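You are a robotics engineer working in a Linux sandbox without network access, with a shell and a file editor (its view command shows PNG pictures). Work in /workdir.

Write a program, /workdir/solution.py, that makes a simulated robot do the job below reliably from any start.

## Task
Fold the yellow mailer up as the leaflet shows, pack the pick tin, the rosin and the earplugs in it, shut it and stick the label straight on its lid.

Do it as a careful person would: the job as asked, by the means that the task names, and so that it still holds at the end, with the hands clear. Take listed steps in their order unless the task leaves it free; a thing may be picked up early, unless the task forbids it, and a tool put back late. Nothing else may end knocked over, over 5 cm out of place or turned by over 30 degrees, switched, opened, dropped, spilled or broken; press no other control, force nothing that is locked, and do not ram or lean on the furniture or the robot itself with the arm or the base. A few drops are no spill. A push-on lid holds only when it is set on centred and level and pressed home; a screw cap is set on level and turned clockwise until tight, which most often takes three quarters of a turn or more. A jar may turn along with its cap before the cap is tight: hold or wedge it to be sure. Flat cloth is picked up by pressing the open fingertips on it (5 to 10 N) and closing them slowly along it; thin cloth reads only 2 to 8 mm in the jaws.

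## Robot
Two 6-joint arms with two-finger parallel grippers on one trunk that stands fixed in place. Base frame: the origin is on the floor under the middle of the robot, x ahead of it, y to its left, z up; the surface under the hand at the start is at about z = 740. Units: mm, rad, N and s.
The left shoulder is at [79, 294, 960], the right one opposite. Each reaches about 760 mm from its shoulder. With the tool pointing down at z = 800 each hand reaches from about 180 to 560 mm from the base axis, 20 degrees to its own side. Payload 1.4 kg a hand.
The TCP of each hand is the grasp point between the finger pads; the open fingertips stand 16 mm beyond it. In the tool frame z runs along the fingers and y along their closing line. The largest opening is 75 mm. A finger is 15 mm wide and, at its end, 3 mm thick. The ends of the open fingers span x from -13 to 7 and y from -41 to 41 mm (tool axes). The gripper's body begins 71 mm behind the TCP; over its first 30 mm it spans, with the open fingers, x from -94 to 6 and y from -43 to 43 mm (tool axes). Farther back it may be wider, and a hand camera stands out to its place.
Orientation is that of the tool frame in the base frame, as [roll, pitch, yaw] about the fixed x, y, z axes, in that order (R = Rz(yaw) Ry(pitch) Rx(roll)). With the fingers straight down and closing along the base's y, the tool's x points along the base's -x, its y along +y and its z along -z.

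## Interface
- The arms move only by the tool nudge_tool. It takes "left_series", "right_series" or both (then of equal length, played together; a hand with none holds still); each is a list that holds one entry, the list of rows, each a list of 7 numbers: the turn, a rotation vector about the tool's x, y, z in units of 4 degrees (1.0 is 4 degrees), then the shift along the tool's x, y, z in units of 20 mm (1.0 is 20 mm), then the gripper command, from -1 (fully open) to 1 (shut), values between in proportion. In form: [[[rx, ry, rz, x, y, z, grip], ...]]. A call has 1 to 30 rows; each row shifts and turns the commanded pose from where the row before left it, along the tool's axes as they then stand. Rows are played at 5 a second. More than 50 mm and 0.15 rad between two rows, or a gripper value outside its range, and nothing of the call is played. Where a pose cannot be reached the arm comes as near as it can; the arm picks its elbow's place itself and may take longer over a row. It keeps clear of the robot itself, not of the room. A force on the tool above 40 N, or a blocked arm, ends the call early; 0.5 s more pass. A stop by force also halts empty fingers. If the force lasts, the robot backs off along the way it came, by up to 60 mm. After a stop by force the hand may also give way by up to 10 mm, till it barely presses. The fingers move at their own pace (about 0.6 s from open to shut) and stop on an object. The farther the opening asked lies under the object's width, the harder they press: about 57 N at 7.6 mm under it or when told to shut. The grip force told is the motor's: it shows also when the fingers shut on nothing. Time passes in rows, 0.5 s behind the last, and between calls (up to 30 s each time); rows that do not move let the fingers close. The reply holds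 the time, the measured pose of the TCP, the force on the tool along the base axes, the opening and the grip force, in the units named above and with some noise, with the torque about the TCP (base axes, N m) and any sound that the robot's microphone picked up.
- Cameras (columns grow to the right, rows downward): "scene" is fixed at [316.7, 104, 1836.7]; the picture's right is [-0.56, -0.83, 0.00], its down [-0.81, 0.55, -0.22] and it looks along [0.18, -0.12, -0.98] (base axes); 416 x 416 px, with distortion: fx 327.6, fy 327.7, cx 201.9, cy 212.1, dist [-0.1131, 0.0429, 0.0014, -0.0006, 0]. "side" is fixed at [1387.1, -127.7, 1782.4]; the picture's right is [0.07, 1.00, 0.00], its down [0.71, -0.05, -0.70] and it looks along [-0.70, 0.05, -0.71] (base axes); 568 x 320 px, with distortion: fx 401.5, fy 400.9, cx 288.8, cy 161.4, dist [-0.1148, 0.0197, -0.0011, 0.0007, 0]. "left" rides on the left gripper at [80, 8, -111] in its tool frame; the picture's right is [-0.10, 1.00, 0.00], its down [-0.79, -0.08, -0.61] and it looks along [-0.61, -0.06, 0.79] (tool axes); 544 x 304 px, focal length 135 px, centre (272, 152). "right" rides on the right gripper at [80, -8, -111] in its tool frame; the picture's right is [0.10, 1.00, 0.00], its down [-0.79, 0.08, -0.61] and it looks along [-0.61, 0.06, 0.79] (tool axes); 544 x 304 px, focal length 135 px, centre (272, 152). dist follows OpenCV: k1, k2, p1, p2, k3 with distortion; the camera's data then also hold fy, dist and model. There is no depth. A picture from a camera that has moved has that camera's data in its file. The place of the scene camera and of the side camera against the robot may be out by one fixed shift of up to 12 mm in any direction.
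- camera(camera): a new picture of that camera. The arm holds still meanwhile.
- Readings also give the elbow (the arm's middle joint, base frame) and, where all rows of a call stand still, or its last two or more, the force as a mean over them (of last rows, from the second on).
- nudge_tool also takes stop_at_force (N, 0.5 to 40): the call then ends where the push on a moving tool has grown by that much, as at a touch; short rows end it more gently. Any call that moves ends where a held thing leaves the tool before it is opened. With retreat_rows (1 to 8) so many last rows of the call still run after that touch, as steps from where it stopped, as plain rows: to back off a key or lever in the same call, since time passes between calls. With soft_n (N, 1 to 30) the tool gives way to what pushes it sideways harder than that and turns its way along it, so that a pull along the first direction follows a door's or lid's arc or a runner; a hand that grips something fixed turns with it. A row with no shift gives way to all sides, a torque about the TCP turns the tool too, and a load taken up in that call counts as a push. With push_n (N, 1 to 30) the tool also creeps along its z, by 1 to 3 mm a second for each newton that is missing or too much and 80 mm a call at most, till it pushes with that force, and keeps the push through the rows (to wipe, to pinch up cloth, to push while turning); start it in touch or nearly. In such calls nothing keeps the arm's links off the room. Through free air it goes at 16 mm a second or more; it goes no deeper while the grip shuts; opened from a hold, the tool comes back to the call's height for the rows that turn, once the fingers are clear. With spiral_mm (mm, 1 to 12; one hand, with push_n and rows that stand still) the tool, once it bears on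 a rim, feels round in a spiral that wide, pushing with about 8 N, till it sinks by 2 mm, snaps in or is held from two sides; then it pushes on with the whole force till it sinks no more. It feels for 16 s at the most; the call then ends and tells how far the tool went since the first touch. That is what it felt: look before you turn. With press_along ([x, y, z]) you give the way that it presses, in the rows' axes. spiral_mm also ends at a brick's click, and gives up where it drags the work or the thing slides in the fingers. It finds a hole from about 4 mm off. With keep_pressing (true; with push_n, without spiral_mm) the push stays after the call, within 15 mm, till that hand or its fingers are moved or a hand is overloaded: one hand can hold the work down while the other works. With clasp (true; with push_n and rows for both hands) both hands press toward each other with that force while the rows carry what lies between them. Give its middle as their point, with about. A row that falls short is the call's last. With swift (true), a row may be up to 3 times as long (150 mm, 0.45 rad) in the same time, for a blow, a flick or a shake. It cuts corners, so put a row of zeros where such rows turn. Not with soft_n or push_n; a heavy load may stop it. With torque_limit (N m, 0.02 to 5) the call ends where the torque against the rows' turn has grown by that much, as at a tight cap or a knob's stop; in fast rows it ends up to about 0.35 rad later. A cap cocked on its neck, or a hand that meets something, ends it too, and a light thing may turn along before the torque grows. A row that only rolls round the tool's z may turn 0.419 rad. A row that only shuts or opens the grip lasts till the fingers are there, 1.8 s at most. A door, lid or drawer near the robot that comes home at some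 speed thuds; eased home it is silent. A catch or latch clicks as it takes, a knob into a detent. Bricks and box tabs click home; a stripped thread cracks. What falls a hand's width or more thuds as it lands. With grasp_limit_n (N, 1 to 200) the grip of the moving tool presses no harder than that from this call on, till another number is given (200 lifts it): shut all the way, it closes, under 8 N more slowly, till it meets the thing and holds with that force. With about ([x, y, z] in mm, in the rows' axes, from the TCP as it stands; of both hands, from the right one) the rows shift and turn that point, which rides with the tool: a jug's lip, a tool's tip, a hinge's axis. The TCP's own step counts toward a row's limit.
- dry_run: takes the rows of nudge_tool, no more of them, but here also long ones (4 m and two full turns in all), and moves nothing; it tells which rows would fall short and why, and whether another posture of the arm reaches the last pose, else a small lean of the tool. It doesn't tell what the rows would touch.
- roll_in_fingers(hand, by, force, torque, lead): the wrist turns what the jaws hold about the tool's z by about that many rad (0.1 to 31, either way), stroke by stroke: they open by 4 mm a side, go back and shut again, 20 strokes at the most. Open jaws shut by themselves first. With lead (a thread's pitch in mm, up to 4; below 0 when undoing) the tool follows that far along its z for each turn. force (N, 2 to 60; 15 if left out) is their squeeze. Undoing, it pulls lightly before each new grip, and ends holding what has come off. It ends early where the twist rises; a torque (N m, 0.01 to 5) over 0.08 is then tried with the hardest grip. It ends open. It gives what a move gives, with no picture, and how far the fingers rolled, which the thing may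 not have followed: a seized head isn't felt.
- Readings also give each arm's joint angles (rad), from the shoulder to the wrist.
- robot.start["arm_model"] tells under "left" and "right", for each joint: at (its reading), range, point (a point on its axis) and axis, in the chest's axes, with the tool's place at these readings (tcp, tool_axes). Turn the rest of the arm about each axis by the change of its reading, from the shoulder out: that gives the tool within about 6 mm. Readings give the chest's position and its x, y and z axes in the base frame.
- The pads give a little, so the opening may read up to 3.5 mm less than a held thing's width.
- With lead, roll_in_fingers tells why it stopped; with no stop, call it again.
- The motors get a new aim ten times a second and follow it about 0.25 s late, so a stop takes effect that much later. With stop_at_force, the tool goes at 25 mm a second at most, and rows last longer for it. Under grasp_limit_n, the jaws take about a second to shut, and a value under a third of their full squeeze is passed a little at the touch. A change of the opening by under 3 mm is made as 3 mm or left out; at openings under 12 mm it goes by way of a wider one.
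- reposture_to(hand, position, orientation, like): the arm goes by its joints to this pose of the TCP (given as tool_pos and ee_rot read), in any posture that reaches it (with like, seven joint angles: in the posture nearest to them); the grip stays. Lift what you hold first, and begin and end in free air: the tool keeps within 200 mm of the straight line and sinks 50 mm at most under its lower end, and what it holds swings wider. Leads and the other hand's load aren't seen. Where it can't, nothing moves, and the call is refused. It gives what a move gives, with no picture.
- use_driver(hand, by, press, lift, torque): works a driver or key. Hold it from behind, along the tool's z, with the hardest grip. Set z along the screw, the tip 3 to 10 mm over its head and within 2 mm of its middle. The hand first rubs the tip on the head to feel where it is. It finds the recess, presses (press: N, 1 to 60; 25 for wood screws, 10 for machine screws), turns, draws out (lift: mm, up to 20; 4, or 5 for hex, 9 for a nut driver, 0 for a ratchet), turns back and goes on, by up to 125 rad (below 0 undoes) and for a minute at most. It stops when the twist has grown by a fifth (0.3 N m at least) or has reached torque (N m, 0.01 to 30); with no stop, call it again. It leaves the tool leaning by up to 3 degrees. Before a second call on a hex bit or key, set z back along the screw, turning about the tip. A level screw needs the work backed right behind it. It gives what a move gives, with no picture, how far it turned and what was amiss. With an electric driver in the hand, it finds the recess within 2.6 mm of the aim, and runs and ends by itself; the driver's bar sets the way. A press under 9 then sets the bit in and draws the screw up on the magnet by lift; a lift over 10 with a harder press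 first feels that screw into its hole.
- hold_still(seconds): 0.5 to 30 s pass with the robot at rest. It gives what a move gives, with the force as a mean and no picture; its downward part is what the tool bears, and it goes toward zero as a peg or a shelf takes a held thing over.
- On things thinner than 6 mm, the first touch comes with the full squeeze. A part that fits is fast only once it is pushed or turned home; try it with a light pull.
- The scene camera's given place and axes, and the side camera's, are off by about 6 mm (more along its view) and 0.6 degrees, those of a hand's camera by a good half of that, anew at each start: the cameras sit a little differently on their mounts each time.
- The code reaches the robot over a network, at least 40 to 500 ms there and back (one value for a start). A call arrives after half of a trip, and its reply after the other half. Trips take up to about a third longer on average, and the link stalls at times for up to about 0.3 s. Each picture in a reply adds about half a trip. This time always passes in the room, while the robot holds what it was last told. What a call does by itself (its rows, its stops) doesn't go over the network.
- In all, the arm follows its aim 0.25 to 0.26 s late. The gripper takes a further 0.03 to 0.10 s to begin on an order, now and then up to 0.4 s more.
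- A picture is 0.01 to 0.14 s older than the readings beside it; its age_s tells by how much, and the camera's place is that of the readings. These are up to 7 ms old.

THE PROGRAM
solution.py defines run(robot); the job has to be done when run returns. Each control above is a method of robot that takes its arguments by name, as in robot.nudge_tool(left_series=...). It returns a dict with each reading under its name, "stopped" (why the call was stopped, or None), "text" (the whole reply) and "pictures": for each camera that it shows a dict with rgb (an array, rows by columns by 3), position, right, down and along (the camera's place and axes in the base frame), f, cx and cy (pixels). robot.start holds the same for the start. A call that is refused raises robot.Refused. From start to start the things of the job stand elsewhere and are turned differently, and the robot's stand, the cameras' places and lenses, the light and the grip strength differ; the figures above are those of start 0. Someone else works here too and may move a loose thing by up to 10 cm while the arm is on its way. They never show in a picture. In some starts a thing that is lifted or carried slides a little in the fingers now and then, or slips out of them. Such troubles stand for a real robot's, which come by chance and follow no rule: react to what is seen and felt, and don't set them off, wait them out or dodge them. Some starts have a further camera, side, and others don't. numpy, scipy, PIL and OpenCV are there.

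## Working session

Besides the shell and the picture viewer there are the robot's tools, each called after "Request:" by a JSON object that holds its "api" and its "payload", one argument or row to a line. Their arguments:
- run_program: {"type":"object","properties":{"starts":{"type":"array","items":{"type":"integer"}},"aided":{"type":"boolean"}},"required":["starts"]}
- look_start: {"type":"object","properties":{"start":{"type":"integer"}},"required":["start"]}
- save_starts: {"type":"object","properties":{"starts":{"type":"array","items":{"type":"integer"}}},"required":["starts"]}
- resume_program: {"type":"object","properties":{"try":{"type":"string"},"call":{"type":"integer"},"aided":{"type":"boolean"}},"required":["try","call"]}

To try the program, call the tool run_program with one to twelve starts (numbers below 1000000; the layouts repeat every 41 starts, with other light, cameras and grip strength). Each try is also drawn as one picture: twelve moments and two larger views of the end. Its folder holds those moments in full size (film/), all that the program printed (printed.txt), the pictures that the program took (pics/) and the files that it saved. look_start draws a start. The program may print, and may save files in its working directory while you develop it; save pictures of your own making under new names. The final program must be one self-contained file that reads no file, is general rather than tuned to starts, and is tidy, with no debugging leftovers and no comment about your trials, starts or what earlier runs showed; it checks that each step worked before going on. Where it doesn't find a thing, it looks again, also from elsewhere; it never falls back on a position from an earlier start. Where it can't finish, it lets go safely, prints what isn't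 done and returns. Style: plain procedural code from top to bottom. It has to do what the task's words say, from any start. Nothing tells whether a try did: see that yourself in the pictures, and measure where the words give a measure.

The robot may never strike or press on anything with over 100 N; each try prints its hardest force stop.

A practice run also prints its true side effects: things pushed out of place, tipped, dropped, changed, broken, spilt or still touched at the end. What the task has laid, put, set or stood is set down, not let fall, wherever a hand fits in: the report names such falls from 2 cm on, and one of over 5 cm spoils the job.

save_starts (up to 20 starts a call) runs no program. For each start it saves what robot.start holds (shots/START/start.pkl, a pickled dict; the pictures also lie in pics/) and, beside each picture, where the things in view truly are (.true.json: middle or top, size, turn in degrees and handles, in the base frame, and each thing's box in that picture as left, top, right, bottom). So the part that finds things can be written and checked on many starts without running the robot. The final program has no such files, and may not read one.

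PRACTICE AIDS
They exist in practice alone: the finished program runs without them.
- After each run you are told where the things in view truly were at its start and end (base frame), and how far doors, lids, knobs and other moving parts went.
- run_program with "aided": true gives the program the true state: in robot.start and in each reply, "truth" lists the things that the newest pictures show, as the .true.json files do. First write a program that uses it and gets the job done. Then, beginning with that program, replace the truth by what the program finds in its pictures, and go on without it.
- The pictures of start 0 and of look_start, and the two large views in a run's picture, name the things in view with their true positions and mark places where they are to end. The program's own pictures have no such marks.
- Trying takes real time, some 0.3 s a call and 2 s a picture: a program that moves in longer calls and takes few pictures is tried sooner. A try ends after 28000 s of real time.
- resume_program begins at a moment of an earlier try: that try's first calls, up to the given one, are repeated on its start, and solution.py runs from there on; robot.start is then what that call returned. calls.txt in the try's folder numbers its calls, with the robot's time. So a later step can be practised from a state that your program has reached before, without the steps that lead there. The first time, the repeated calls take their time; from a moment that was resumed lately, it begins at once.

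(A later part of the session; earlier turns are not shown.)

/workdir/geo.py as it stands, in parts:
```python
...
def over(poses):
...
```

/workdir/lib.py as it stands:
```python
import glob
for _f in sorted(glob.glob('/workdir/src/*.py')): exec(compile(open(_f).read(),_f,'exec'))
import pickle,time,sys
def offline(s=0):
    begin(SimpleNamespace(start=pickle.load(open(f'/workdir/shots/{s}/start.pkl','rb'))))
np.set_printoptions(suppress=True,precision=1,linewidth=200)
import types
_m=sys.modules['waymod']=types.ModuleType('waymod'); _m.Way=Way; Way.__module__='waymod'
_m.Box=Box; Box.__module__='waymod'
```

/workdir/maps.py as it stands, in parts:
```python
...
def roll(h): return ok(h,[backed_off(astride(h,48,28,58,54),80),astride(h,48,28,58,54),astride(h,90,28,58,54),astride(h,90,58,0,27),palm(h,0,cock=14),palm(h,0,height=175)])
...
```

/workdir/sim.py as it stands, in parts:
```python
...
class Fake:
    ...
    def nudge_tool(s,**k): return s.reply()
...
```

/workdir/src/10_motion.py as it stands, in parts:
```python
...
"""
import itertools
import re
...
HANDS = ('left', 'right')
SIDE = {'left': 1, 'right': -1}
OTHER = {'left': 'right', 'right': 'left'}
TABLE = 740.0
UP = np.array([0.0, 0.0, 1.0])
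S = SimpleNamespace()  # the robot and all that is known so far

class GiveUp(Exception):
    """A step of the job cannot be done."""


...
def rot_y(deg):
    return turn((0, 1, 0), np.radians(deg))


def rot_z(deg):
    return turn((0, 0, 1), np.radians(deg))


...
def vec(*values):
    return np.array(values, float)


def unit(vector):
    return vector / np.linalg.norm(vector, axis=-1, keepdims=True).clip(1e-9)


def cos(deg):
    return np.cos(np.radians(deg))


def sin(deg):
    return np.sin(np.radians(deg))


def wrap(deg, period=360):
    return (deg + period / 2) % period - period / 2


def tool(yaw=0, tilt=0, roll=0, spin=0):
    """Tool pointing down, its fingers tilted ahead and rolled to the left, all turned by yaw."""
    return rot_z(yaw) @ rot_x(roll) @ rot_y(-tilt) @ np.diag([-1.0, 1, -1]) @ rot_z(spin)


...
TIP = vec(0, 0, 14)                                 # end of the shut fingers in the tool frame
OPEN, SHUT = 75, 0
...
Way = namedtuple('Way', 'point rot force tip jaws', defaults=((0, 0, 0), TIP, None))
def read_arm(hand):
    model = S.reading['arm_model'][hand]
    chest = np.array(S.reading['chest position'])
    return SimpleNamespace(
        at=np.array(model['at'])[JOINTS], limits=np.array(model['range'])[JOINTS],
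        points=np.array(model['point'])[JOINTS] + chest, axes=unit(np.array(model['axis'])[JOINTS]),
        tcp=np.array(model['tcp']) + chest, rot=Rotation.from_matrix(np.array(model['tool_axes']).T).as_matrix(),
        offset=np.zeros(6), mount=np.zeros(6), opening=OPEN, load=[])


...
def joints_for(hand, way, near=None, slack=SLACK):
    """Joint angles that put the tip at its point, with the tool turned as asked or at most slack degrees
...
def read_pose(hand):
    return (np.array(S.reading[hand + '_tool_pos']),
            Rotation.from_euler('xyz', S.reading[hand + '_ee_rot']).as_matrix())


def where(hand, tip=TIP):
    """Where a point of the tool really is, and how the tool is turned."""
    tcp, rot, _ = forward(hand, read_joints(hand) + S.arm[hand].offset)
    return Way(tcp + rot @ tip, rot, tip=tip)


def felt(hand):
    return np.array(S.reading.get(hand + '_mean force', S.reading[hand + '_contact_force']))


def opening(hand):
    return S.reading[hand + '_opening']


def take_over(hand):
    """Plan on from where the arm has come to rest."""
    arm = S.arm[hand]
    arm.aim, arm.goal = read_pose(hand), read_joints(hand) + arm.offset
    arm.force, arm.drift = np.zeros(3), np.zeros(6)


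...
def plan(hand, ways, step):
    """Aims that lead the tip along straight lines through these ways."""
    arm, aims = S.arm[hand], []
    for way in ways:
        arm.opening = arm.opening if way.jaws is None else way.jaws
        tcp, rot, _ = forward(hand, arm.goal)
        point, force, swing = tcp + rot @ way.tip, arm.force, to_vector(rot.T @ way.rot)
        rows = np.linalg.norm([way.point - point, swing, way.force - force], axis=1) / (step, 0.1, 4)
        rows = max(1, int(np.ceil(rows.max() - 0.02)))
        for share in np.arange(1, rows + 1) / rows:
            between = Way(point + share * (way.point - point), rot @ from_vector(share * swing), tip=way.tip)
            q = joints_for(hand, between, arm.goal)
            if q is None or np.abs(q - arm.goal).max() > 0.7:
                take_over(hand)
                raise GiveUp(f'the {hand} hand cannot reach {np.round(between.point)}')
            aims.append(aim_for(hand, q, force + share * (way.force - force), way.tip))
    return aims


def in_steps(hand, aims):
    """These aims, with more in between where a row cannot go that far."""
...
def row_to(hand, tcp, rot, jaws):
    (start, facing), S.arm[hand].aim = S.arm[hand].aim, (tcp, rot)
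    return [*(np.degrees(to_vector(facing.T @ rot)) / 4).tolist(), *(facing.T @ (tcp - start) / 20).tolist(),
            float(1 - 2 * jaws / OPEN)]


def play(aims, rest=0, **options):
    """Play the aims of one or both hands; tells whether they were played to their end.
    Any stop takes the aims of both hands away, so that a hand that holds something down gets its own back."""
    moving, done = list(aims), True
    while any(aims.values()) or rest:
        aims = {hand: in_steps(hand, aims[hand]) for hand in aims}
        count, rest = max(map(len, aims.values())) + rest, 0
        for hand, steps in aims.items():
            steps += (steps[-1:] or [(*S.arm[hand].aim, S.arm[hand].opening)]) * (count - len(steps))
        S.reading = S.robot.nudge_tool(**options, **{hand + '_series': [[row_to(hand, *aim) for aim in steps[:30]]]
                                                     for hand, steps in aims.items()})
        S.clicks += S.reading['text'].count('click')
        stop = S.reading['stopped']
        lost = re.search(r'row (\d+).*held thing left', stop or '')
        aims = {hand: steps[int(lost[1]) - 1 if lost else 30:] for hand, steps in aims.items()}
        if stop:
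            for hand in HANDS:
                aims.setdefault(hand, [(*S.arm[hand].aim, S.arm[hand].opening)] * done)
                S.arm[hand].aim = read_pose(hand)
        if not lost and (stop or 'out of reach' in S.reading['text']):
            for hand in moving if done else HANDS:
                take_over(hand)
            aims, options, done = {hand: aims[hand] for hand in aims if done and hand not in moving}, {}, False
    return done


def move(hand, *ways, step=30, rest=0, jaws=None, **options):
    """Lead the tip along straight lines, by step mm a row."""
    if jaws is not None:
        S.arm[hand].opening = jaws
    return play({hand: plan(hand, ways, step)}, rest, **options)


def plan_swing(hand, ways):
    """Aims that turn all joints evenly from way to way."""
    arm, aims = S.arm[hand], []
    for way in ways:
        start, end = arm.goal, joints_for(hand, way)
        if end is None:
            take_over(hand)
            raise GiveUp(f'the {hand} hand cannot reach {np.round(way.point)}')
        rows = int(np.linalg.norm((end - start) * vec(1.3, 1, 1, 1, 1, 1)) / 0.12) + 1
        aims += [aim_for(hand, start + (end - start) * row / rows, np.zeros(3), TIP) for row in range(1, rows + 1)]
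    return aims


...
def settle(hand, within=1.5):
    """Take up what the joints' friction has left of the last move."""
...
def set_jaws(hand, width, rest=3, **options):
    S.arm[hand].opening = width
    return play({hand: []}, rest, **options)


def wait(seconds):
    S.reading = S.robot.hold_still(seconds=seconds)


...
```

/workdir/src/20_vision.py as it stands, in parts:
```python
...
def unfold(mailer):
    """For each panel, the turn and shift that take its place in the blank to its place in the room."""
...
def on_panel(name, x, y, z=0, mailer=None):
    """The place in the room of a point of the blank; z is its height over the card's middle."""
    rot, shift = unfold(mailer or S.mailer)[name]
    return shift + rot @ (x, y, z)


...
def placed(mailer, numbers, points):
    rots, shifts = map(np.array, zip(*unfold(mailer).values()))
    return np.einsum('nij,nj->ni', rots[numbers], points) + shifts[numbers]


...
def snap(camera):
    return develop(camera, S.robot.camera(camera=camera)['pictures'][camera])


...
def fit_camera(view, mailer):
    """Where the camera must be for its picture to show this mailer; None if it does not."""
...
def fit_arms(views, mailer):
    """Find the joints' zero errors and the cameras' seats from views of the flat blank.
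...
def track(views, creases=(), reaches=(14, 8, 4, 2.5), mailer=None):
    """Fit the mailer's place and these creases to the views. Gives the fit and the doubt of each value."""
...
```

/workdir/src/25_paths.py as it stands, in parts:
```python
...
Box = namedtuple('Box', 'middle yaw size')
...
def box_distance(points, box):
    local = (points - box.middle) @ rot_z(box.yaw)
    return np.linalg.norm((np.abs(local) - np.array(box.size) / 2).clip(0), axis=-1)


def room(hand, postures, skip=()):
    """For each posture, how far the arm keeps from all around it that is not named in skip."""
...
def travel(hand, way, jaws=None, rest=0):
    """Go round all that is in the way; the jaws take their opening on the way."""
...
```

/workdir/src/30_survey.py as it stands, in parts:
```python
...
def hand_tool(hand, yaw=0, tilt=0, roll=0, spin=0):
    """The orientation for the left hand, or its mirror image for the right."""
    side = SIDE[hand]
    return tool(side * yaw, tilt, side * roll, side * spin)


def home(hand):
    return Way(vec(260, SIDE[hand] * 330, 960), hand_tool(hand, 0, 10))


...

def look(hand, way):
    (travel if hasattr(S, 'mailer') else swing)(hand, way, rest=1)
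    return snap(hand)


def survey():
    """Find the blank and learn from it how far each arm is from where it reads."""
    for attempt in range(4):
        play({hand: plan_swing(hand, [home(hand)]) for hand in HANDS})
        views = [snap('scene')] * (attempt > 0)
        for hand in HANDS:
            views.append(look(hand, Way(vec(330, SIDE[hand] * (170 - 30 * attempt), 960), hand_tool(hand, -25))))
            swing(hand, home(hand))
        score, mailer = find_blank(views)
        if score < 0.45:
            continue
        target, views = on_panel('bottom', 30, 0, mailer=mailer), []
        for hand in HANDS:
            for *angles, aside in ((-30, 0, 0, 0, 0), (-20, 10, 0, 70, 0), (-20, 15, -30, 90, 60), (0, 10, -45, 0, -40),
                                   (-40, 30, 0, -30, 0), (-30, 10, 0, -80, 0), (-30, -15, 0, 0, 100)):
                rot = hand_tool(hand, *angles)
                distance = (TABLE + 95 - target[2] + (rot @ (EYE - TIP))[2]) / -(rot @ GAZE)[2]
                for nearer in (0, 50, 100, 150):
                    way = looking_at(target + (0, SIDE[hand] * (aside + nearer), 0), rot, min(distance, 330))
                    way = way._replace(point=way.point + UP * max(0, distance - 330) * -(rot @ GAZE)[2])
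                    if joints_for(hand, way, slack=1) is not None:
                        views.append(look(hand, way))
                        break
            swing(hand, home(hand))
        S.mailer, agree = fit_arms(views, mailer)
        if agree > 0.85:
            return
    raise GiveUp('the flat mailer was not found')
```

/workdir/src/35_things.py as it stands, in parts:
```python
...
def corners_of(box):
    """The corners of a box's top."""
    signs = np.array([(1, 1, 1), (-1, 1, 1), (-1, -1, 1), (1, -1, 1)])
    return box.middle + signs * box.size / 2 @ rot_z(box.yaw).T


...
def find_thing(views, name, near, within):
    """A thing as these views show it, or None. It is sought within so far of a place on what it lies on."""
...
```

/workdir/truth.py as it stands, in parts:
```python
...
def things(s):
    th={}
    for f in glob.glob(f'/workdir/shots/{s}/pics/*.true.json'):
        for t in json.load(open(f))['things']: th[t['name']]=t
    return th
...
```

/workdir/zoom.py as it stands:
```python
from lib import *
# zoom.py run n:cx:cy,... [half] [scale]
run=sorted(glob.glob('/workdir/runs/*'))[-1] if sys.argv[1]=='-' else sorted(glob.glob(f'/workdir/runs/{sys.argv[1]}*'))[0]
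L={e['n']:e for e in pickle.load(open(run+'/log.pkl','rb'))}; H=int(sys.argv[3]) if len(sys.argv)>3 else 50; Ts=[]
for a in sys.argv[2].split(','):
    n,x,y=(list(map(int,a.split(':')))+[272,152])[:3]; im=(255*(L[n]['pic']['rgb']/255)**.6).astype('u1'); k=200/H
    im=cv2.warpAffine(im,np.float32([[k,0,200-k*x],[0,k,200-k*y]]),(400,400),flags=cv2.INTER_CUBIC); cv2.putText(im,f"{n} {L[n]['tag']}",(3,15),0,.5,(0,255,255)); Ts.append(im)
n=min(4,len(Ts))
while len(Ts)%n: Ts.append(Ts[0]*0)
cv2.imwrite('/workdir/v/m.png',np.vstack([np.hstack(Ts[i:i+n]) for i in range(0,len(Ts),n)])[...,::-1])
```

```bash
cd /workdir && cp -r src v/src_old && cp devlib.py v/devlib_old.py && python - <<'E'
p='src/10_motion.py'; s=open(p).read()
s=s.replace('''class GiveUp(Exception):
    """A step of the job cannot be done."""
''','''class Mishap(Exception):
    """A move did not go as planned; its step may be tried again."""


class GiveUp(Exception):
    """A step of the job cannot be done."""
''')
s=s.replace("raise GiveUp(f'the {hand} hand cannot","raise Mishap(f'the {hand} hand cannot")
a=s.index('def play('); b=s.index('def plan_swing')
s=s[:a]+'''def play(aims, rest=0, **options):
    """Play the aims of one or both hands. Any stop takes the aims of both hands away,
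    so a hand that holds something down is given its own back."""
    moving, trouble = list(aims), None
    while any(aims.values()) or rest:
        aims = {hand: in_steps(hand, aims[hand]) for hand in aims}
        count, rest = max(map(len, aims.values())) + rest, 0
        for hand, steps in aims.items():
            steps += (steps[-1:] or [(*S.arm[hand].aim, S.arm[hand].opening)]) * (count - len(steps))
        S.reading = S.robot.nudge_tool(**options, **{hand + '_series': [[row_to(hand, *aim) for aim in steps[:30]]]
                                                     for hand, steps in aims.items()})
        S.clicks += S.reading['text'].count('click')
        stop = S.reading['stopped']
        lost = re.search(r'row (\\d+).*held thing left', stop or '')
        aims = {hand: steps[int(lost[1]) - 1 if lost else 30:] for hand, steps in aims.items()}
        if stop:
            for hand in HANDS:
                aims.setdefault(hand, [] if trouble else [(*S.arm[hand].aim, S.arm[hand].opening)])
                S.arm[hand].aim = read_pose(hand)
        if not lost and (stop or 'out of reach' in S.reading['text']):
            for hand in HANDS if trouble else moving:
                take_over(hand)
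            aims = {hand: aims[hand] for hand in aims if not trouble and hand not in moving}
            trouble, options = stop or 'a pose was out of reach', {}
    if trouble:
        raise Mishap(trouble)


def move(hand, *ways, step=30, rest=0, jaws=None, **options):
    """Lead the tip along straight lines, by step mm a row."""
    if jaws is not None:
        S.arm[hand].opening = jaws
    play({hand: plan(hand, ways, step)}, rest, **options)


'''+s[b:]
s=s.replace("return play(","play(").replace("opening=OPEN, load=[])","opening=OPEN, load=[], holding=None)")
open(p,'w').write(s)
p='src/25_paths.py'; s=open(p).read()
s=s.replace("raise GiveUp(","raise Mishap(").replace("return play(","play(")
open(p,'w').write(s)
p='src/30_survey.py'; s=open(p).read()
s=s.replace('''        if agree > 0.85:
            return
''','''        if agree > 0.85:
            scene = snap('scene')
            S.scene = fit_camera(scene, shifted_to(scene, S.mailer))
            return
''') if 0 else s
open(p,'w').write(s)
E
cat > src/38_observe.py <<'E'


# ---------------------------------------------------------------- looking at the work

def lookout(hand):
    return Way(vec(max(S.mailer['x'], 330) - 40, S.mailer['y'] + SIDE[hand] * 215, TABLE + 160), hand_tool(hand, -10, 5))


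def observe(*changed):
    """Look at the mailer with the free hands; changed names the creases that may be far from what is expected."""
    for hand in HANDS:
        if not S.arm[hand].holding:
            travel(hand, lookout(hand), OPEN, rest=1)
    views = [snap(camera) for camera in (*HANDS, 'scene')]
    S.mailer = track(views[:2], changed)[0]
    return views


def seek(name, places, floor=TABLE):
    """Find a thing, looking down from one of these places after the other."""
    hand = 'right' if name == 'label' else 'left'
    for x, y in places:
        rot = hand_tool(hand, 0, np.clip((x - 400) / 8, -15, 20))
        view = look(hand, Way(vec(x, y, floor + 110), rot), OPEN)
        box = find_thing([view], name, vec(x, y, floor), 220)
        if box and np.hypot(*(box.middle[:2] - (x, y))) > 70:
            x, y = box.middle[:2]
            view = look(hand, Way(vec(max(x, 250), y, floor + 110), rot), OPEN)
            box = find_thing([view], name, vec(x, y, floor), 60)
        if box:
            return box
    raise GiveUp(f'the {name} was not found')


def seek_item(name):
    known = [S.things.pop(name).middle[:2].clip((250, -600), 600)] if name in S.things else []
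    S.things[name] = seek(name, known + [(380, 290), (260, 320), (520, 300), (400, 430), (400, 170), (560, 160)])
    return S.things[name]


def seek_label():
    known = [S.label.middle[:2]] if hasattr(S, 'label') else []
    S.label = seek('label', known + [(380, -420), (380, -300), (330, -520), (480, -450)], TABLE + LABEL_HEIGHT)
    middle = S.label.middle + rot_z(S.label.yaw) @ (38, 0, -LABEL_HEIGHT / 2)
    S.things.update(feeder=Box(middle, S.label.yaw, FEEDER), label=S.label)
E
python - <<'E'
p='/workdir/src/30_survey.py'; s=open(p).read()
s=s.replace('''def look(hand, way):
    (travel if hasattr(S, 'mailer') else swing)(hand, way, rest=1)''','''def look(hand, way, jaws=None):
    (travel if hasattr(S, 'mailer') else swing)(hand, way, jaws=jaws, rest=1)''')
s=s.replace('''        S.mailer, agree = fit_arms(views, mailer)
        if agree > 0.85:
''','''        mailer, agree = fit_arms(views, mailer)
        if agree > 0.85:
            S.mailer = mailer
''')
open(p,'w').write(s)
E
cat > src/40_fold.py <<'E'


# ---------------------------------------------------------------- holding and sliding

def spot(x, y, z=0):
    """The place in the room of a point in the mailer's frame."""
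    return vec(S.mailer['x'], S.mailer['y'], TABLE) + along(x, y, z)


def along(x, y, z=0):
    """A direction of the mailer's frame in the room."""
    return rot_z(S.mailer['yaw']) @ (x, y, z)


def facing(hand, *angles):
    """A hand's orientation in the mailer's frame."""
    return rot_z(S.mailer['yaw']) @ hand_tool(hand, *angles)


def lowest_corner(rot, y=0):
    """The corner of the fingertips that touches first from above."""
    return TIP + (-5 * np.clip(rot[2, 0] / 0.1, -1, 1), y, 0)


def backed_off(way, by):
    return Way(way.point - by * way.rot[:, 2], way.rot, tip=way.tip)


def raised(way, by, down=0):
    return way._replace(point=way.point + by * UP, force=way.force - down * UP)


def together(ways, step=30, rest=0):
    play({hand: plan(hand, ways[hand], step) for hand in ways}, rest)


def press(ways, force, jaws):
    """Come down with these hands and keep pressing."""
    for hand, way in ways.items():
        travel(hand, raised(way, 35), jaws)
        S.arm[hand].holding = way
    together({hand: [raised(way, 10)] for hand, way in ways.items()}, step=20)
    together({hand: [raised(way, 0, min(3, force)), raised(way, 0, force)] for hand, way in ways.items()}, step=4, rest=1)


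def hold(hand, point, rot, force, jaws=SHUT):
    press({hand: Way(point, rot, tip=lowest_corner(rot))}, force, jaws)


def lean(hand, force):
    """Change the force of a hand that holds the mailer down."""
    move(hand, S.arm[hand].holding._replace(force=force), step=4, rest=1)


def let_go(*hands):
    ways = {hand: S.arm[hand].holding for hand in hands}
    ways = {hand: way._replace(point=where(hand, way.tip).point * (1, 1, 0) + way.point * UP)
            for hand, way in ways.items()}
    together({hand: [way] for hand, way in ways.items()}, rest=1)
    together({hand: [raised(way, 10), raised(way, 35)] for hand, way in ways.items()})
    for hand in hands:
        S.arm[hand].holding = None


def withdraw():
    """Open both hands a little and draw them back from whatever they were doing."""
    for hand in HANDS:
        with contextlib.suppress(Mishap):
            take_over(hand)
            S.arm[hand].holding, S.arm[hand].load = None, []
            set_jaws(hand, min(OPEN, opening(hand) + 14), grasp_limit_n=200)
            if room(hand, S.arm[hand].goal)[0] < 15:
                move(hand, raised(backed_off(where(hand), 45), 10), step=10)


def achieve(what, is_done, step, *creases, tries=4):
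    """Take a step, look at these creases, and take it again until it is seen to have worked."""
    for _ in range(tries):
        if is_done():
            return
        try:
            step()
        except Mishap as trouble:
            print(f'{what}: {trouble}')
            withdraw()
        observe(*creases)
    if not is_done():
        raise GiveUp(what)


def pose():
    return vec(*(S.mailer[name] for name in ('x', 'y', 'yaw')))


def slide(points, *poses):
    """Slide the mailer through these poses under the fingertips of both hands."""
    def fingertip(hand):
        return Way(spot(*points[hand]), rot_z(S.mailer['yaw'] - middle) @ hand_tool(hand, 0, 0, -10))

    middle = (S.mailer['yaw'] + poses[-1][2]) / 2
    press({hand: fingertip(hand) for hand in HANDS}, 7, SHUT)
    ways = {hand: [] for hand in HANDS}
    for start, end in zip([pose(), *poses], poses):
        for between in np.linspace(start, end, 2 + int(np.linalg.norm((end - start) * (1, 1, 4)) / 8))[1:]:
            S.mailer.update(zip(('x', 'y', 'yaw'), between))
            for hand in HANDS:
                before, way = S.arm[hand].holding, fingertip(hand)
                S.arm[hand].holding = way
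                ways[hand].append(way._replace(force=2.5 * unit(way.point - before.point) - 7 * UP))
    together(ways, rest=1)
    for _ in range(4):
        miss = {hand: (spot(*points[hand]) - where(hand).point) * (1, 1, 0) for hand in HANDS}
        if max(map(np.linalg.norm, miss.values())) < 3:
            break
        ways = {hand: [ways[hand][-1]._replace(point=ways[hand][-1].point + miss[hand])] for hand in HANDS}
        together(ways, step=6, rest=1)
    let_go(*HANDS)


def palm_on_wall(hand, down=0, height=80, cock=0):
    """The gripper's body on top of a side wall that stands between its fingers."""
    return Way(spot(-44, SIDE[hand] * (100 + 0.3 * cock), height - 62), facing(hand, 0, 40, cock), -down * UP,
               vec(6, 0, -71) - 62 * facing(hand, 0, 40)[2])


def drag(hand, target):
    """Move the open box by a finished side wall."""
    travel(hand, palm_on_wall(hand, height=170), 40)
    move(hand, palm_on_wall(hand, height=90), step=12, rest=1)
    set_jaws(hand, SHUT)
    S.mailer.update(zip(('x', 'y', 'yaw'), target))
    move(hand, palm_on_wall(hand, height=91), step=8, rest=1)
    settle(hand, 3)
    set_jaws(hand, 40)
    move(hand, palm_on_wall(hand, height=170), step=15)


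def put_at(x, y, yaw, within=(14, 4.5)):
    """Bring the mailer to this place, in the way that suits how far it is folded."""
    target = vec(x, y, yaw)
    for _ in range(3):
        if np.hypot(*(pose() - target)[:2]) < within[0] and abs(S.mailer['yaw'] - yaw) < within[1]:
            return
        if S.mailer['lid'] > 80:
            slide({hand: (0, SIDE[hand] * 75, HEIGHT) for hand in HANDS}, target)
        elif S.latched:
            drag(S.latched[0], target)
        elif max(S.mailer[hand + ' outer'] for hand in HANDS) > 15:
            return
        elif S.mailer['back'] > 15:
            slide({hand: (0, SIDE[hand] * (225 if S.mailer[hand + ' inner'] < 8 else 140), CARD) for hand in HANDS}, target)
        else:
            across = rot_z(-(S.mailer['yaw'] + yaw) / 2)
            slide({hand: across @ (0, SIDE[hand] * 115, CARD) for hand in HANDS}, pose() * (1, 0, 1) + (0, y, 0), target)
        observe()


# ---------------------------------------------------------------- front and back wall

def on_arc(name, x, y, angle):
    """With a crease at this angle: a point of its panel, the way out from the crease and the way it folds."""
    rot, shift = unfold({**S.mailer, name: angle})[name]
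    return shift + rot @ (x, y, 0), rot @ (*PANELS[name].outward, 0), rot[:, 2]


def pry(hand, name, x, y, to, tilt=0):
    """Raise a flat panel by its edge. The pad of the outer finger first lifts it a little by friction,
    then takes it again further up the pad and bends it over."""
    def at_edge(angle, push, bend=0.0, tilt=0, depth=0, gap=0):
        rot = facing(hand, 0, tilt, -10)
        point, outward, normal = on_arc(name, x, y, angle)
        tip = lowest_corner(rot, SIDE[hand] * 25) + depth * rot[2]
        return Way(point - CARD / 2 * normal + gap * outward, rot, bend * normal - push * outward, tip)

    floor = 0
    if S.mailer[name] < 12:
        travel(hand, raised(at_edge(0, 0, gap=8), 40), 50)
        move(hand, raised(at_edge(0, 0, gap=6), 9), step=20, rest=1)
        settle(hand)
        move(hand, raised(at_edge(0, 0, gap=5), 1, down=1), step=2, rest=1)
        floor = where(hand, at_edge(0, 0).tip).point[2] - TABLE
        lean(OTHER[hand], along(0, SIDE[hand] * 4.5, -21))
        for _ in range(5):
            move(hand, raised(at_edge(0, 3), floor, down=1), step=2, rest=1)
            if felt(hand)[2] < 6:
                break
            floor += 0.7
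        move(hand, raised(at_edge(0, 9), floor, down=3), step=3, rest=1)
        move(hand, *[at_edge(angle, 9, 1.4) for angle in range(4, 45, 4)], step=10, rest=3)
        move(hand, at_edge(36, 6, 0.7), at_edge(28, 3), at_edge(24, 0, gap=12), step=8)
    else:
        travel(hand, raised(at_edge(0, 0, gap=20, tilt=tilt), 70), 50)
        lean(OTHER[hand], along(0, SIDE[hand] * 4.5, -21))
    move(hand, at_edge(10, 0, gap=14, tilt=tilt), raised(at_edge(0, 0, gap=10, tilt=tilt), floor + 3), step=8, rest=1)
    move(hand, raised(at_edge(0, 6, tilt=tilt), floor + 3), step=4, rest=1)
    move(hand, *[at_edge(angle, np.interp(angle, (45, 80), (6, 1)), 1.4, tilt, np.interp(angle, (45, 80), (7, 14)))
                 for angle in range(12, to + 1, 4)], step=10, rest=6)
    lean(OTHER[hand], -18 * UP)
    move(hand, *[at_edge(angle, 0, 0, tilt, 14) for angle in range(to - 10, 49, -10)], at_edge(50, 0, tilt=tilt, gap=25),
         step=15)
    S.mailer[name] = 45


# Which hand raises a wall by its ear, where and how askew it pinches, and the ear's angle on the way.
STROKE = (0, 30, 60, 90, 120, 146)
RAISING = {'back': ('left', (108, 124, 0), 23, (42, 38, 27, 8, -10, -15)),
           'front': ('right', (-113, -128, 0), 31, (40, 37, 30, 6, -17, -24))}


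def ear_grip(wall, angle, down=0, bend=None):
    """The grip on a wall's ear when the wall stands at this angle."""
    hand, point, askew, bends = RAISING[wall]
    ear = f'{hand} {wall} ear'
    rot, shift = unfold({**S.mailer, wall: angle, ear: np.interp(angle, STROKE, bends) if bend is None else bend})[ear]
    return Way(shift + rot @ point, rot @ rot_z(-askew) @ hand_tool(hand, roll=-90), -down * UP)


def pinch(hand, grip, jaws, approach=50):
    """Go along the fingers to this grip and shut them on the card."""
    travel(hand, backed_off(grip, approach), jaws)
    move(hand, backed_off(grip, approach - 12), step=6, rest=1)
    settle(hand)
    move(hand, grip, step=7, rest=1)
    set_jaws(hand, SHUT, rest=5)
    if opening(hand) < 1.2:
        raise Mishap('the fingers missed the card')


def raise_wall(wall):
    """Pry up an ear of the wall, pinch it and bend the wall far over by it, so that it stays upright."""
    hand, point, _, _ = RAISING[wall]
    ear, other = f'{hand} {wall} ear', OTHER[hand]
    if wall == 'back':
        put_at(S.work[0], S.work[1], 12 + 0.1 * (S.work[0] - 345) + 0.07 * S.work[1])
    else:
        put_at(400, S.work[1], 17 + 0.08 * S.work[1])
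    if S.mailer[wall] < 20 and S.mailer[ear] < 28:
        hold(other, spot(15 * np.sign(point[0]), SIDE[other] * 5, CARD), facing(other, -70, 35), 18, OPEN)
        pry(hand, ear, 95 * np.sign(point[0]), SIDE[hand] * 155, 88)
        let_go(other)
        observe(ear)
        if S.mailer[ear] < 28:
            raise Mishap('the ear stayed flat')
    start = max(S.mailer[wall], 0)
    pinch(hand, ear_grip(wall, start, bend=S.mailer[ear]), 26)
    move(hand, *[ear_grip(wall, angle, 3) for angle in np.linspace(start, STROKE[-1], 38)], step=10, rest=1)
    if opening(hand) < 1.2:
        raise Mishap('the ear slipped out')
    wait(12)
    move(hand, *[ear_grip(wall, angle, 3) for angle in range(STROKE[-1], 89, -4)], step=10, rest=1)
    set_jaws(hand, 20)
    S.mailer.update({wall: 84, ear: 5})
    move(hand, backed_off(ear_grip(wall, 90), 45), step=15)


# ---------------------------------------------------------------- ears

# For the ears of each wall: where the fingertips push, and the hand's angles at 0 and at 145 degrees.
TUCKING = {'back': (82, (-15, 5, -60), (15, 20, -60)), 'front': (-77, (-80, 45, 30), (-84, 50, 0))}


def bend_over(hand, name, behind, top):
    """Push a flap far over with the shut fingers and keep it there until its crease has given."""
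    start = S.mailer[name]
    travel(hand, backed_off(behind(start - 22), 45), SHUT)
    move(hand, behind(start - 22), step=12, rest=1)
    move(hand, *[behind(angle, 1.5) for angle in np.linspace(start, top, int((top - start) / 8) + 2)], step=10, rest=2)
    wait(10)
    move(hand, *map(behind, range(top - 10, 64, -12)), backed_off(behind(66), 50), step=15)
    S.mailer[name] = 88


def hold_bottom(hand, force=18):
    hold(hand, spot(-5, SIDE[hand] * (22 if S.latched else 38), CARD), facing(hand, -90, 30), force)


def fold_ear(hand, wall):
    def behind(angle, force=0):
        x, first, last = TUCKING[wall]
        point, _, normal = on_arc(ear, x, SIDE[hand] * 140, angle)
        rot = facing(hand, *(vec(*first) + (vec(*last) - first) * np.clip(angle / 145, 0, 1)))
        return Way(point - 6 * normal, rot, force * normal)

    ear = f'{hand} {wall} ear'
    put_at(398, S.work[1], 0.03 * S.work[1], within=(18, 5))
    hold_bottom(OTHER[hand])
    bend_over(hand, ear, behind, 148)
    let_go(OTHER[hand])


def straighten(wall):
    """Push a leaning wall upright again."""
    def behind(angle, force=0):
        x, y, angles = {'back': (95, 88, (-6, 4, -64)), 'front': (-117, 70, (-80, 35, 32))}[wall]
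        point, _, normal = on_arc(wall, x, y, angle)
        return Way(point - 6 * normal, facing('left', *angles), force * normal)

    start = S.mailer[wall]
    hold_bottom('right')
    travel('left', backed_off(behind(start - 18), 35), SHUT)
    move('left', behind(start - 18), *[behind(angle, 1.3) for angle in np.linspace(start, 93, 5)], step=10, rest=2)
    move('left', behind(66), backed_off(behind(66), 35), step=12)
    S.mailer[wall] = 84
    let_go('right')


# ---------------------------------------------------------------- side walls

def inner_grip(hand, outer, inner, force=0):
    """The grip on an inner wall when it and the outer wall stand at these angles."""
    rot, shift = unfold({**S.mailer, hand + ' outer': outer, hand + ' rim': 0, hand + ' inner': inner})[hand + ' inner']
    return Way(shift + rot @ (-30, SIDE[hand] * 230, 0), rot @ hand_tool(hand, 0, 15, -90),
               force * on_arc(hand + ' outer', 0, 0, outer)[2])


def astride(hand, outer, depth=28, lean=58, jaws=54, push=2.5):
    """Jaws round the fold of a side wall, the outer fingertip on the outer wall at depth under the fold."""
    point, _, normal = on_arc(hand + ' outer', 15, SIDE[hand] * (184 - depth), outer)
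    return Way(point - CARD / 2 * normal, facing(hand, 0, 40, -lean), push * normal,
               TIP + (0, SIDE[hand] * jaws / 2, 0), jaws)


def inner_angle(hand):
    return S.mailer[hand + ' rim'] + S.mailer[hand + ' inner']


def lift_side(hand):
    """Pinch the inner wall and stand the outer wall up by it."""
    outer, inner = max(S.mailer[hand + ' outer'], 0), inner_angle(hand)
    pinch(hand, inner_grip(hand, outer, inner), 40)
    move(hand, *[inner_grip(hand, angle, inner - 0.4 * angle, min(1.5, angle / 10)) for angle in np.linspace(outer, 90, 19)],
         step=10, rest=2)
    wait(8)
    move(hand, *[inner_grip(hand, angle, inner - 0.3 * angle) for angle in range(85, 54, -5)], step=10)
    set_jaws(hand, 30)
    S.mailer[hand + ' outer'] = 48
    move(hand, backed_off(inner_grip(hand, 55, inner - 16), 45), step=15)


def roll_side(hand):
    """Push the outer wall upright and close the jaws round the fold, so that the inner wall rolls in."""
    outer = S.mailer[hand + ' outer']
    travel(hand, backed_off(astride(hand, outer), 80), 54)
    move(hand, astride(hand, outer, push=0), step=10, rest=2)
    move(hand, *[astride(hand, angle) for angle in np.linspace(outer, 90, 8)], step=10, rest=2)
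    keys = (28, 58, 54), (34, 40, 50), (42, 15, 46), (52, 0, 34), (58, 0, 27)
    move(hand, *[astride(hand, 90, *between) for start, end in zip(keys, keys[1:])
                 for between in np.linspace(start, end, 5)[1:]], step=10, rest=2)
    S.mailer.update({f'{hand} {name}': 90 for name in ('outer', 'rim', 'inner')})


def latch(hand):
    """Press the inner wall's tabs into their slots. A tight grip would keep the wall from sinking, so the
    loose jaws are cocked a little more before each press, until the tabs are over the slots and click."""
    clicks = S.clicks
    for cock in (0, 4, 6, 8, 10, 12, 14) * 2:
        with contextlib.suppress(Mishap):
            if cock == 0:
                move(hand, palm_on_wall(hand, height=84), palm_on_wall(hand, 8), jaws=24, step=5, rest=2)
                set_jaws(hand, SHUT)
                set_jaws(hand, 14)
            else:
                move(hand, palm_on_wall(hand, 3, cock=cock), step=4, rest=2)
                move(hand, palm_on_wall(hand, 25, cock=cock), step=4, rest=2)
        if S.clicks > clicks:
            S.latched.append(hand)
            with contextlib.suppress(Mishap):
                move(hand, palm_on_wall(hand, 8), palm_on_wall(hand, 24), jaws=20, step=4, rest=2)
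            break
    move(hand, palm_on_wall(hand, height=82), step=6, rest=1)
    set_jaws(hand, 26 if hand in S.latched else 60, rest=2)
    move(hand, palm_on_wall(hand, height=175), step=15)


def fold_side(hand):
    """Take a side wall one stage on: pry up its inner wall, stand it up, or roll it in."""
    put_at(400, S.work[1], 0.03 * S.work[1], within=(25, 7))
    hold_bottom(OTHER[hand])
    if S.mailer[hand + ' outer'] > 28:
        roll_side(hand)
        latch(hand)
    elif inner_angle(hand) > 32:
        lift_side(hand)
    else:
        pry(hand, hand + ' inner', -10, SIDE[hand] * 257, 112, tilt=28)
    let_go(OTHER[hand])
E
cat > src/50_pack.py <<'E'


# ---------------------------------------------------------------- packing

PACKED = {'rosin': (3, -32, 0), 'earplugs': (3, 32, 0), 'pick tin': (3, 0, 17)}   # the tin lies on the other two
PADS = vec(-1, 0, 10)                                                            # what a flat thing is held by


def gap_between(box, other):
    corners = corners_of(box)
    return box_distance(np.linspace(corners, np.roll(corners, -1, axis=0), 12), other).min()


def push_item(name, x, y):
    """Slide an item over the table under a fingertip, first sideways and then forward or back."""
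    box = seek_item(name)
    top = box.middle + box.size[2] / 2 * UP
    hold('left', top, tool(0, np.clip((top[0] - 330) / 10, -12, 12)), 5)
    for corner in (vec(top[0], y, top[2]), vec(x, y, top[2])):
        before, S.arm['left'].holding = S.arm['left'].holding, S.arm['left'].holding._replace(point=corner)
        move('left', S.arm['left'].holding._replace(force=2 * unit(corner - before.point) - 5 * UP), step=10, rest=1)
    let_go('left')
    S.things[name] = box._replace(middle=vec(x, y, box.middle[2]))


def make_room():
    """Put the items in a row, out of the blank's way and with room for the fingers between them."""
    def is_handy(name):
        box = S.things[name]
        return (corners_of(box)[:, 1].min() > S.work[1] + 300 and 290 < box.middle[0] < 580
                and all(gap_between(box, S.things[other]) > 18 for other in ITEMS if other != name))

    row = max(S.work[1] + 358, placed(S.mailer, EDGE_PANEL, EDGE_POINT)[:, 1].max() + 65)
    for name in ITEMS:
        seek_item(name)
    for _ in range(9):
        lanes = dict(zip(sorted(ITEMS, key=lambda name: S.things[name].middle[0]), (320, 430, 535)))
        shifts = {name: vec(lanes[name], row) - S.things[name].middle[:2] for name in lanes if not is_handy(name)}
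        shifts = {name: shift for name, shift in shifts.items() if np.hypot(*shift) > 12}
        if not shifts:
            return
        name = max(shifts, key=lambda name: lanes[name] * np.sign(shifts[name][0]))
        push_item(name, lanes[name], row)
        for name in ITEMS:
            seek_item(name)


def item_grip(box):
    """A grip across an item with the hand leaning as it must in the box."""
    point = box.middle + (10.5 - box.size[2] / 2) * UP
    for slack, half_turn in itertools.product((2, 8), (0, 180)):
        grip = Way(point, tool(wrap(box.yaw + half_turn), 28), tip=PADS)
        postures = [joints_for('left', way, slack=slack) for way in (grip, raised(grip, 70))]
        if all(q is not None for q in postures) and room('left', postures, ('table', *ITEMS)).min() > 5:
            return grip
    raise Mishap('the item lies where it cannot be gripped')


def pick_up(name):
    box, width = seek_item(name), ITEMS[name][1]
    for _ in range(4):
        travel('left', raised(item_grip(box), 55), min(OPEN, width + 24), rest=1)
        settle('left')
        before, box = box, find_thing([snap('left')], name, box.middle * (1, 1, 0) + TABLE * UP, 40) or seek_item(name)
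        if np.linalg.norm(box.middle - before.middle) < 6:
            break
    grip = item_grip(box)
    move('left', raised(grip, 25), grip, step=8, rest=1)
    settle('left')
    set_jaws('left', SHUT, rest=6, grasp_limit_n=14)
    del S.things[name]
    move('left', raised(grip, 30), step=8, rest=1)
    S.arm['left'].load = [(*(PADS + rot_y(-28) @ (x, y * width / 4, 2)), 14) for x in (-36, -12, 12, 36) for y in (-1, 1)]


def pack(name):
    def is_held():
        return abs(opening('left') - width + 1) < 4.5

    width = ITEMS[name][1]
    pick_up(name)
    x, y, z = PACKED[name]
    place = Way(spot(x, y, CARD + z + 10.5), facing('left', 0, 28), tip=PADS)
    if is_held():
        travel('left', raised(place, 92 - z), rest=1)
        settle('left')
        snap('left')
    if not is_held():
        raise Mishap(f'the {name} is not in the fingers')
    move('left', raised(place, 8), step=10)
    move('left', raised(place, 0, down=1.5), step=3, rest=2)
    set_jaws('left', width + 12, grasp_limit_n=200)
    S.arm['left'].load = []
    move('left', raised(place, 10), raised(place, 95 - z), step=12)
    S.packed.append(name)
E
cat > src/60_lid.py <<'E'


# ---------------------------------------------------------------- the lid

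def tuck_grip(hand, lid, tuck, down=0):
    rot, shift = unfold({**S.mailer, 'lid': lid, 'tuck': tuck})['tuck']
    return Way(shift + rot @ (292, SIDE[hand] * 62, 0), rot @ rot_z(-SIDE[hand] * 22) @ hand_tool(hand, roll=-90), -down * UP)


def hold_tuck(hand):
    pinch(hand, tuck_grip(hand, S.mailer['lid'], S.mailer['tuck']), 45)
    move(hand, tuck_grip(hand, S.mailer['lid'], S.mailer['tuck'], 4), rest=1)


def release_tuck(hand):
    grip = tuck_grip(hand, S.mailer['lid'], S.mailer['tuck'])
    move(hand, grip, rest=1)
    set_jaws(hand, 30, rest=2)
    move(hand, backed_off(grip, 60), step=15)


def fold_wing(hand):
    def behind(angle, force=0):
        point, _, normal = on_arc(hand + ' wing', 183, SIDE[hand] * 139, angle)
        rot = facing(hand, *(vec(-3, 6, -56) + vec(18, 15, -4) * np.clip(angle / 145, 0, 1)))
        return Way(point - 6 * normal, rot, force * normal)

    hold_tuck(OTHER[hand])
    bend_over(hand, hand + ' wing', behind, 150)
    release_tuck(OTHER[hand])


def bend_tuck():
    hold_tuck('left')
    lid = S.mailer['lid']
    move('left', *[tuck_grip('left', lid - 0.07 * angle, angle, 4) for angle in np.linspace(S.mailer['tuck'], 92, 13)],
         step=10, rest=2)
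    wait(10)
    move('left', *[tuck_grip('left', lid, angle, 2) for angle in np.linspace(86, 50, 6)], step=10)
    S.mailer['tuck'] = 50
    release_tuck('left')


def lid_tool(lean):
    return rot_z(S.mailer['yaw']) @ rot_y(-lean) @ hand_tool('left', -90, 48)


def astride_lid(lid, tuck, lean, jaws, down=3, off=CARD / 2):
    """Jaws round the fold between lid and tuck flap, the near fingertip on the flap."""
    point = on_panel('tuck', 288, 5, -off, {**S.mailer, 'lid': lid, 'tuck': tuck})
    return Way(point, lid_tool(lean), -down * UP, TIP + (5, -jaws / 2, 0), jaws)


def far_on_lid(lid, lean, jaws, down):
    point = on_panel('lid', 212, 5, -CARD / 2, {**S.mailer, 'lid': lid})
    return Way(point, lid_tool(lean), -down * UP, TIP + (5, jaws / 2, 0), jaws)


def shut_lid():
    """Fold the tuck flap against the lid, swing both into the box, let the flap spring out and press the lid down."""
    lid, tuck, upright = S.mailer['lid'], S.mailer['tuck'], 90 - S.mailer['back']
    travel('left', astride_lid(lid, tuck, 0, 70, 0, off=25), 70)
    move('left', astride_lid(lid, tuck, 0, 70, 0), step=6, rest=1)
    move('left', *[astride_lid(*between, 0, 70) for between in np.linspace((lid, tuck), (upright + 10, 120), 12)], step=10, rest=2)
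    move('left', *[astride_lid(upright + 10, 120, 0, jaws) for jaws in (60, 50, 42, 36)], rest=2)
    move('left', *[astride_lid(upright + angle, 120, 0.55 * (angle - 10), 36) for angle in range(14, 67, 4)], step=10, rest=2)
    snap('right')
    move('left', *[far_on_lid(upright + angle, lean, jaws, 3) for angle, lean, jaws in np.linspace((66, 30, 36), (74, 18, 74), 5)],
         step=10, rest=2)
    snap('right')
    move('left', *[far_on_lid(upright + angle, 15, 74, 3) for angle in range(78, 91, 4)], far_on_lid(upright + 90, 15, 74, 12),
         step=10, rest=2)
    move('left', far_on_lid(upright + 90, 15, 74, 0), far_on_lid(upright + 30, 15, 74, 0), step=15)
    S.mailer.update({'back': 89, 'front': 89, 'lid': 91, 'tuck': 90, 'left wing': 91, 'right wing': 91})
E
cat > src/70_label.py <<'E'


# ---------------------------------------------------------------- the label

LABEL_PLACE = (0, -20)      # its middle in the mailer's frame
TOP = HEIGHT + 1            # of the shut lid


def label_tool(yaw):
    return tool(yaw, 40, 0, 90)


def peel_label():
    """Lift the end that stands out over the feeder with the lower finger, pinch it and draw the label off."""
    def under(angle, jaws=34):
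        point = S.label.middle + rot_z(S.label.yaw) @ (-15 - 30 * cos(angle), 0, 30 * sin(angle))
        return Way(point, label_tool(S.label.yaw), tip=vec(0, -jaws / 2, -2), jaws=jaws)

    seek_label()
    travel('right', backed_off(under(-14), 45), 34, rest=1)
    snap('right')
    move('right', under(-14), step=8, rest=1)
    settle('right')
    move('right', *map(under, range(-8, 51, 6)), step=4, rest=1)
    settle('right')
    move('right', *[under(50, jaws) for jaws in (28, 22, 16, 10, 5, 0)], rest=4)
    grip = under(50, 0)
    move('right', *[grip._replace(point=grip.point + rot_z(S.label.yaw) @ (ahead, 0, up))
                    for ahead, up in ((2, 12), (10, 30), (22, 50), (24, 90))], step=4, rest=1)
    del S.things['label']
    S.arm['right'].load = [(x, 0, z, 16) for x in (-18, 18) for z in (30, 55, 80)]


def lay_label():
    """Set the label's far end on the lid, lay the rest down behind it and slip the fingers off."""
    def laying(back, height, jaws=SHUT):
        point = spot(LABEL_PLACE[0] + LABEL[0] / 2 - back, LABEL_PLACE[1], TOP + height)
        return Way(point, label_tool(S.mailer['yaw']), tip=vec(0, -jaws / 2, 28), jaws=jaws)

    travel('right', laying(35, 90))
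    move('right', laying(35, 60), step=8, rest=1)
    settle('right')
    snap('left')
    move('right', laying(35, 46), laying(52, 27), laying(57, 12), laying(60, 1), step=4, rest=2)
    snap('left')
    S.arm['right'].load = []
    hold('left', spot(28, -8, TOP), facing('left', -75, 42), 12)
    move('right', *[laying(60, 1, jaws) for jaws in (8, 16, 24)], rest=2)
    move('right', laying(70, -1, 24), laying(95, -2, 24), laying(120, 1, 24), step=4, rest=1)
    travel('right', lookout('right'))
    let_go('left')
    for x in (0, -30):
        hold('left', spot(LABEL_PLACE[0] + x, LABEL_PLACE[1], TOP), facing('left', -75, 30), 10)
        let_go('left')
    S.labelled = True
E
cat > src/90_run.py <<'E'


# ---------------------------------------------------------------- the job

def prepare():
    survey()
    seek_label()
    S.work = np.clip(S.mailer['x'], 345, 385), max(corners_of(S.things['feeder'])[:, 1].max() + 330, 0)
    travel('right', home('right'))
    make_room()
    observe()


def raise_walls():
    for wall in ('back', 'front'):
        achieve(f'raising the {wall} wall', lambda: S.mailer[wall] > 70, lambda: raise_wall(wall),
                wall, f'{RAISING[wall][0]} {wall} ear', tries=5)


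def fold_ears():
    for hand, wall in itertools.product(HANDS, ('back', 'front')):
        ear = f'{hand} {wall} ear'
        achieve(f'folding in the {ear}', lambda: S.mailer[ear] > 72, lambda: fold_ear(hand, wall), ear, wall)
    for wall in ('back', 'front'):
        achieve(f'straightening the {wall} wall', lambda: S.mailer[wall] > 79, lambda: straighten(wall), wall)


def fold_sides():
    for hand in HANDS:
        achieve(f'folding the {hand} side', lambda: hand in S.latched, lambda: fold_side(hand),
                hand + ' outer', hand + ' inner', tries=8)


def pack_items():
    put_at(385, 10, 0, within=(25, 6))
    for name in PACKED:
        achieve(f'packing the {name}', lambda: name in S.packed, lambda: pack(name))


def shut_box():
    for hand in HANDS:
        achieve(f'folding the {hand} wing', lambda: S.mailer[hand + ' wing'] > 78, lambda: fold_wing(hand), hand + ' wing')
    achieve('bending the tuck flap', lambda: S.mailer['tuck'] > 30, bend_tuck, 'tuck')
    achieve('shutting the lid', lambda: S.mailer['lid'] > 85, shut_lid, 'lid', 'tuck')


def label_box():
    put_at(380, -30, 26, within=(20, 7))
    peel_label()
    lay_label()
    observe()


STEPS = prepare, raise_walls, fold_ears, fold_sides, pack_items, shut_box, label_box
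E
sed -i 's/^import itertools/import contextlib\nimport itertools/; s/S.things, S.clicks = {.stand.: STAND}, 0/S.things, S.clicks, S.latched, S.packed = {'"'stand'"': STAND}, 0, [], []/' src/10_motion.py; grep -n "S.things, S.clicks" src/10_motion.py
```

```text
319:    S.things, S.clicks, S.latched, S.packed = {'stand': STAND}, 0, [], []
```

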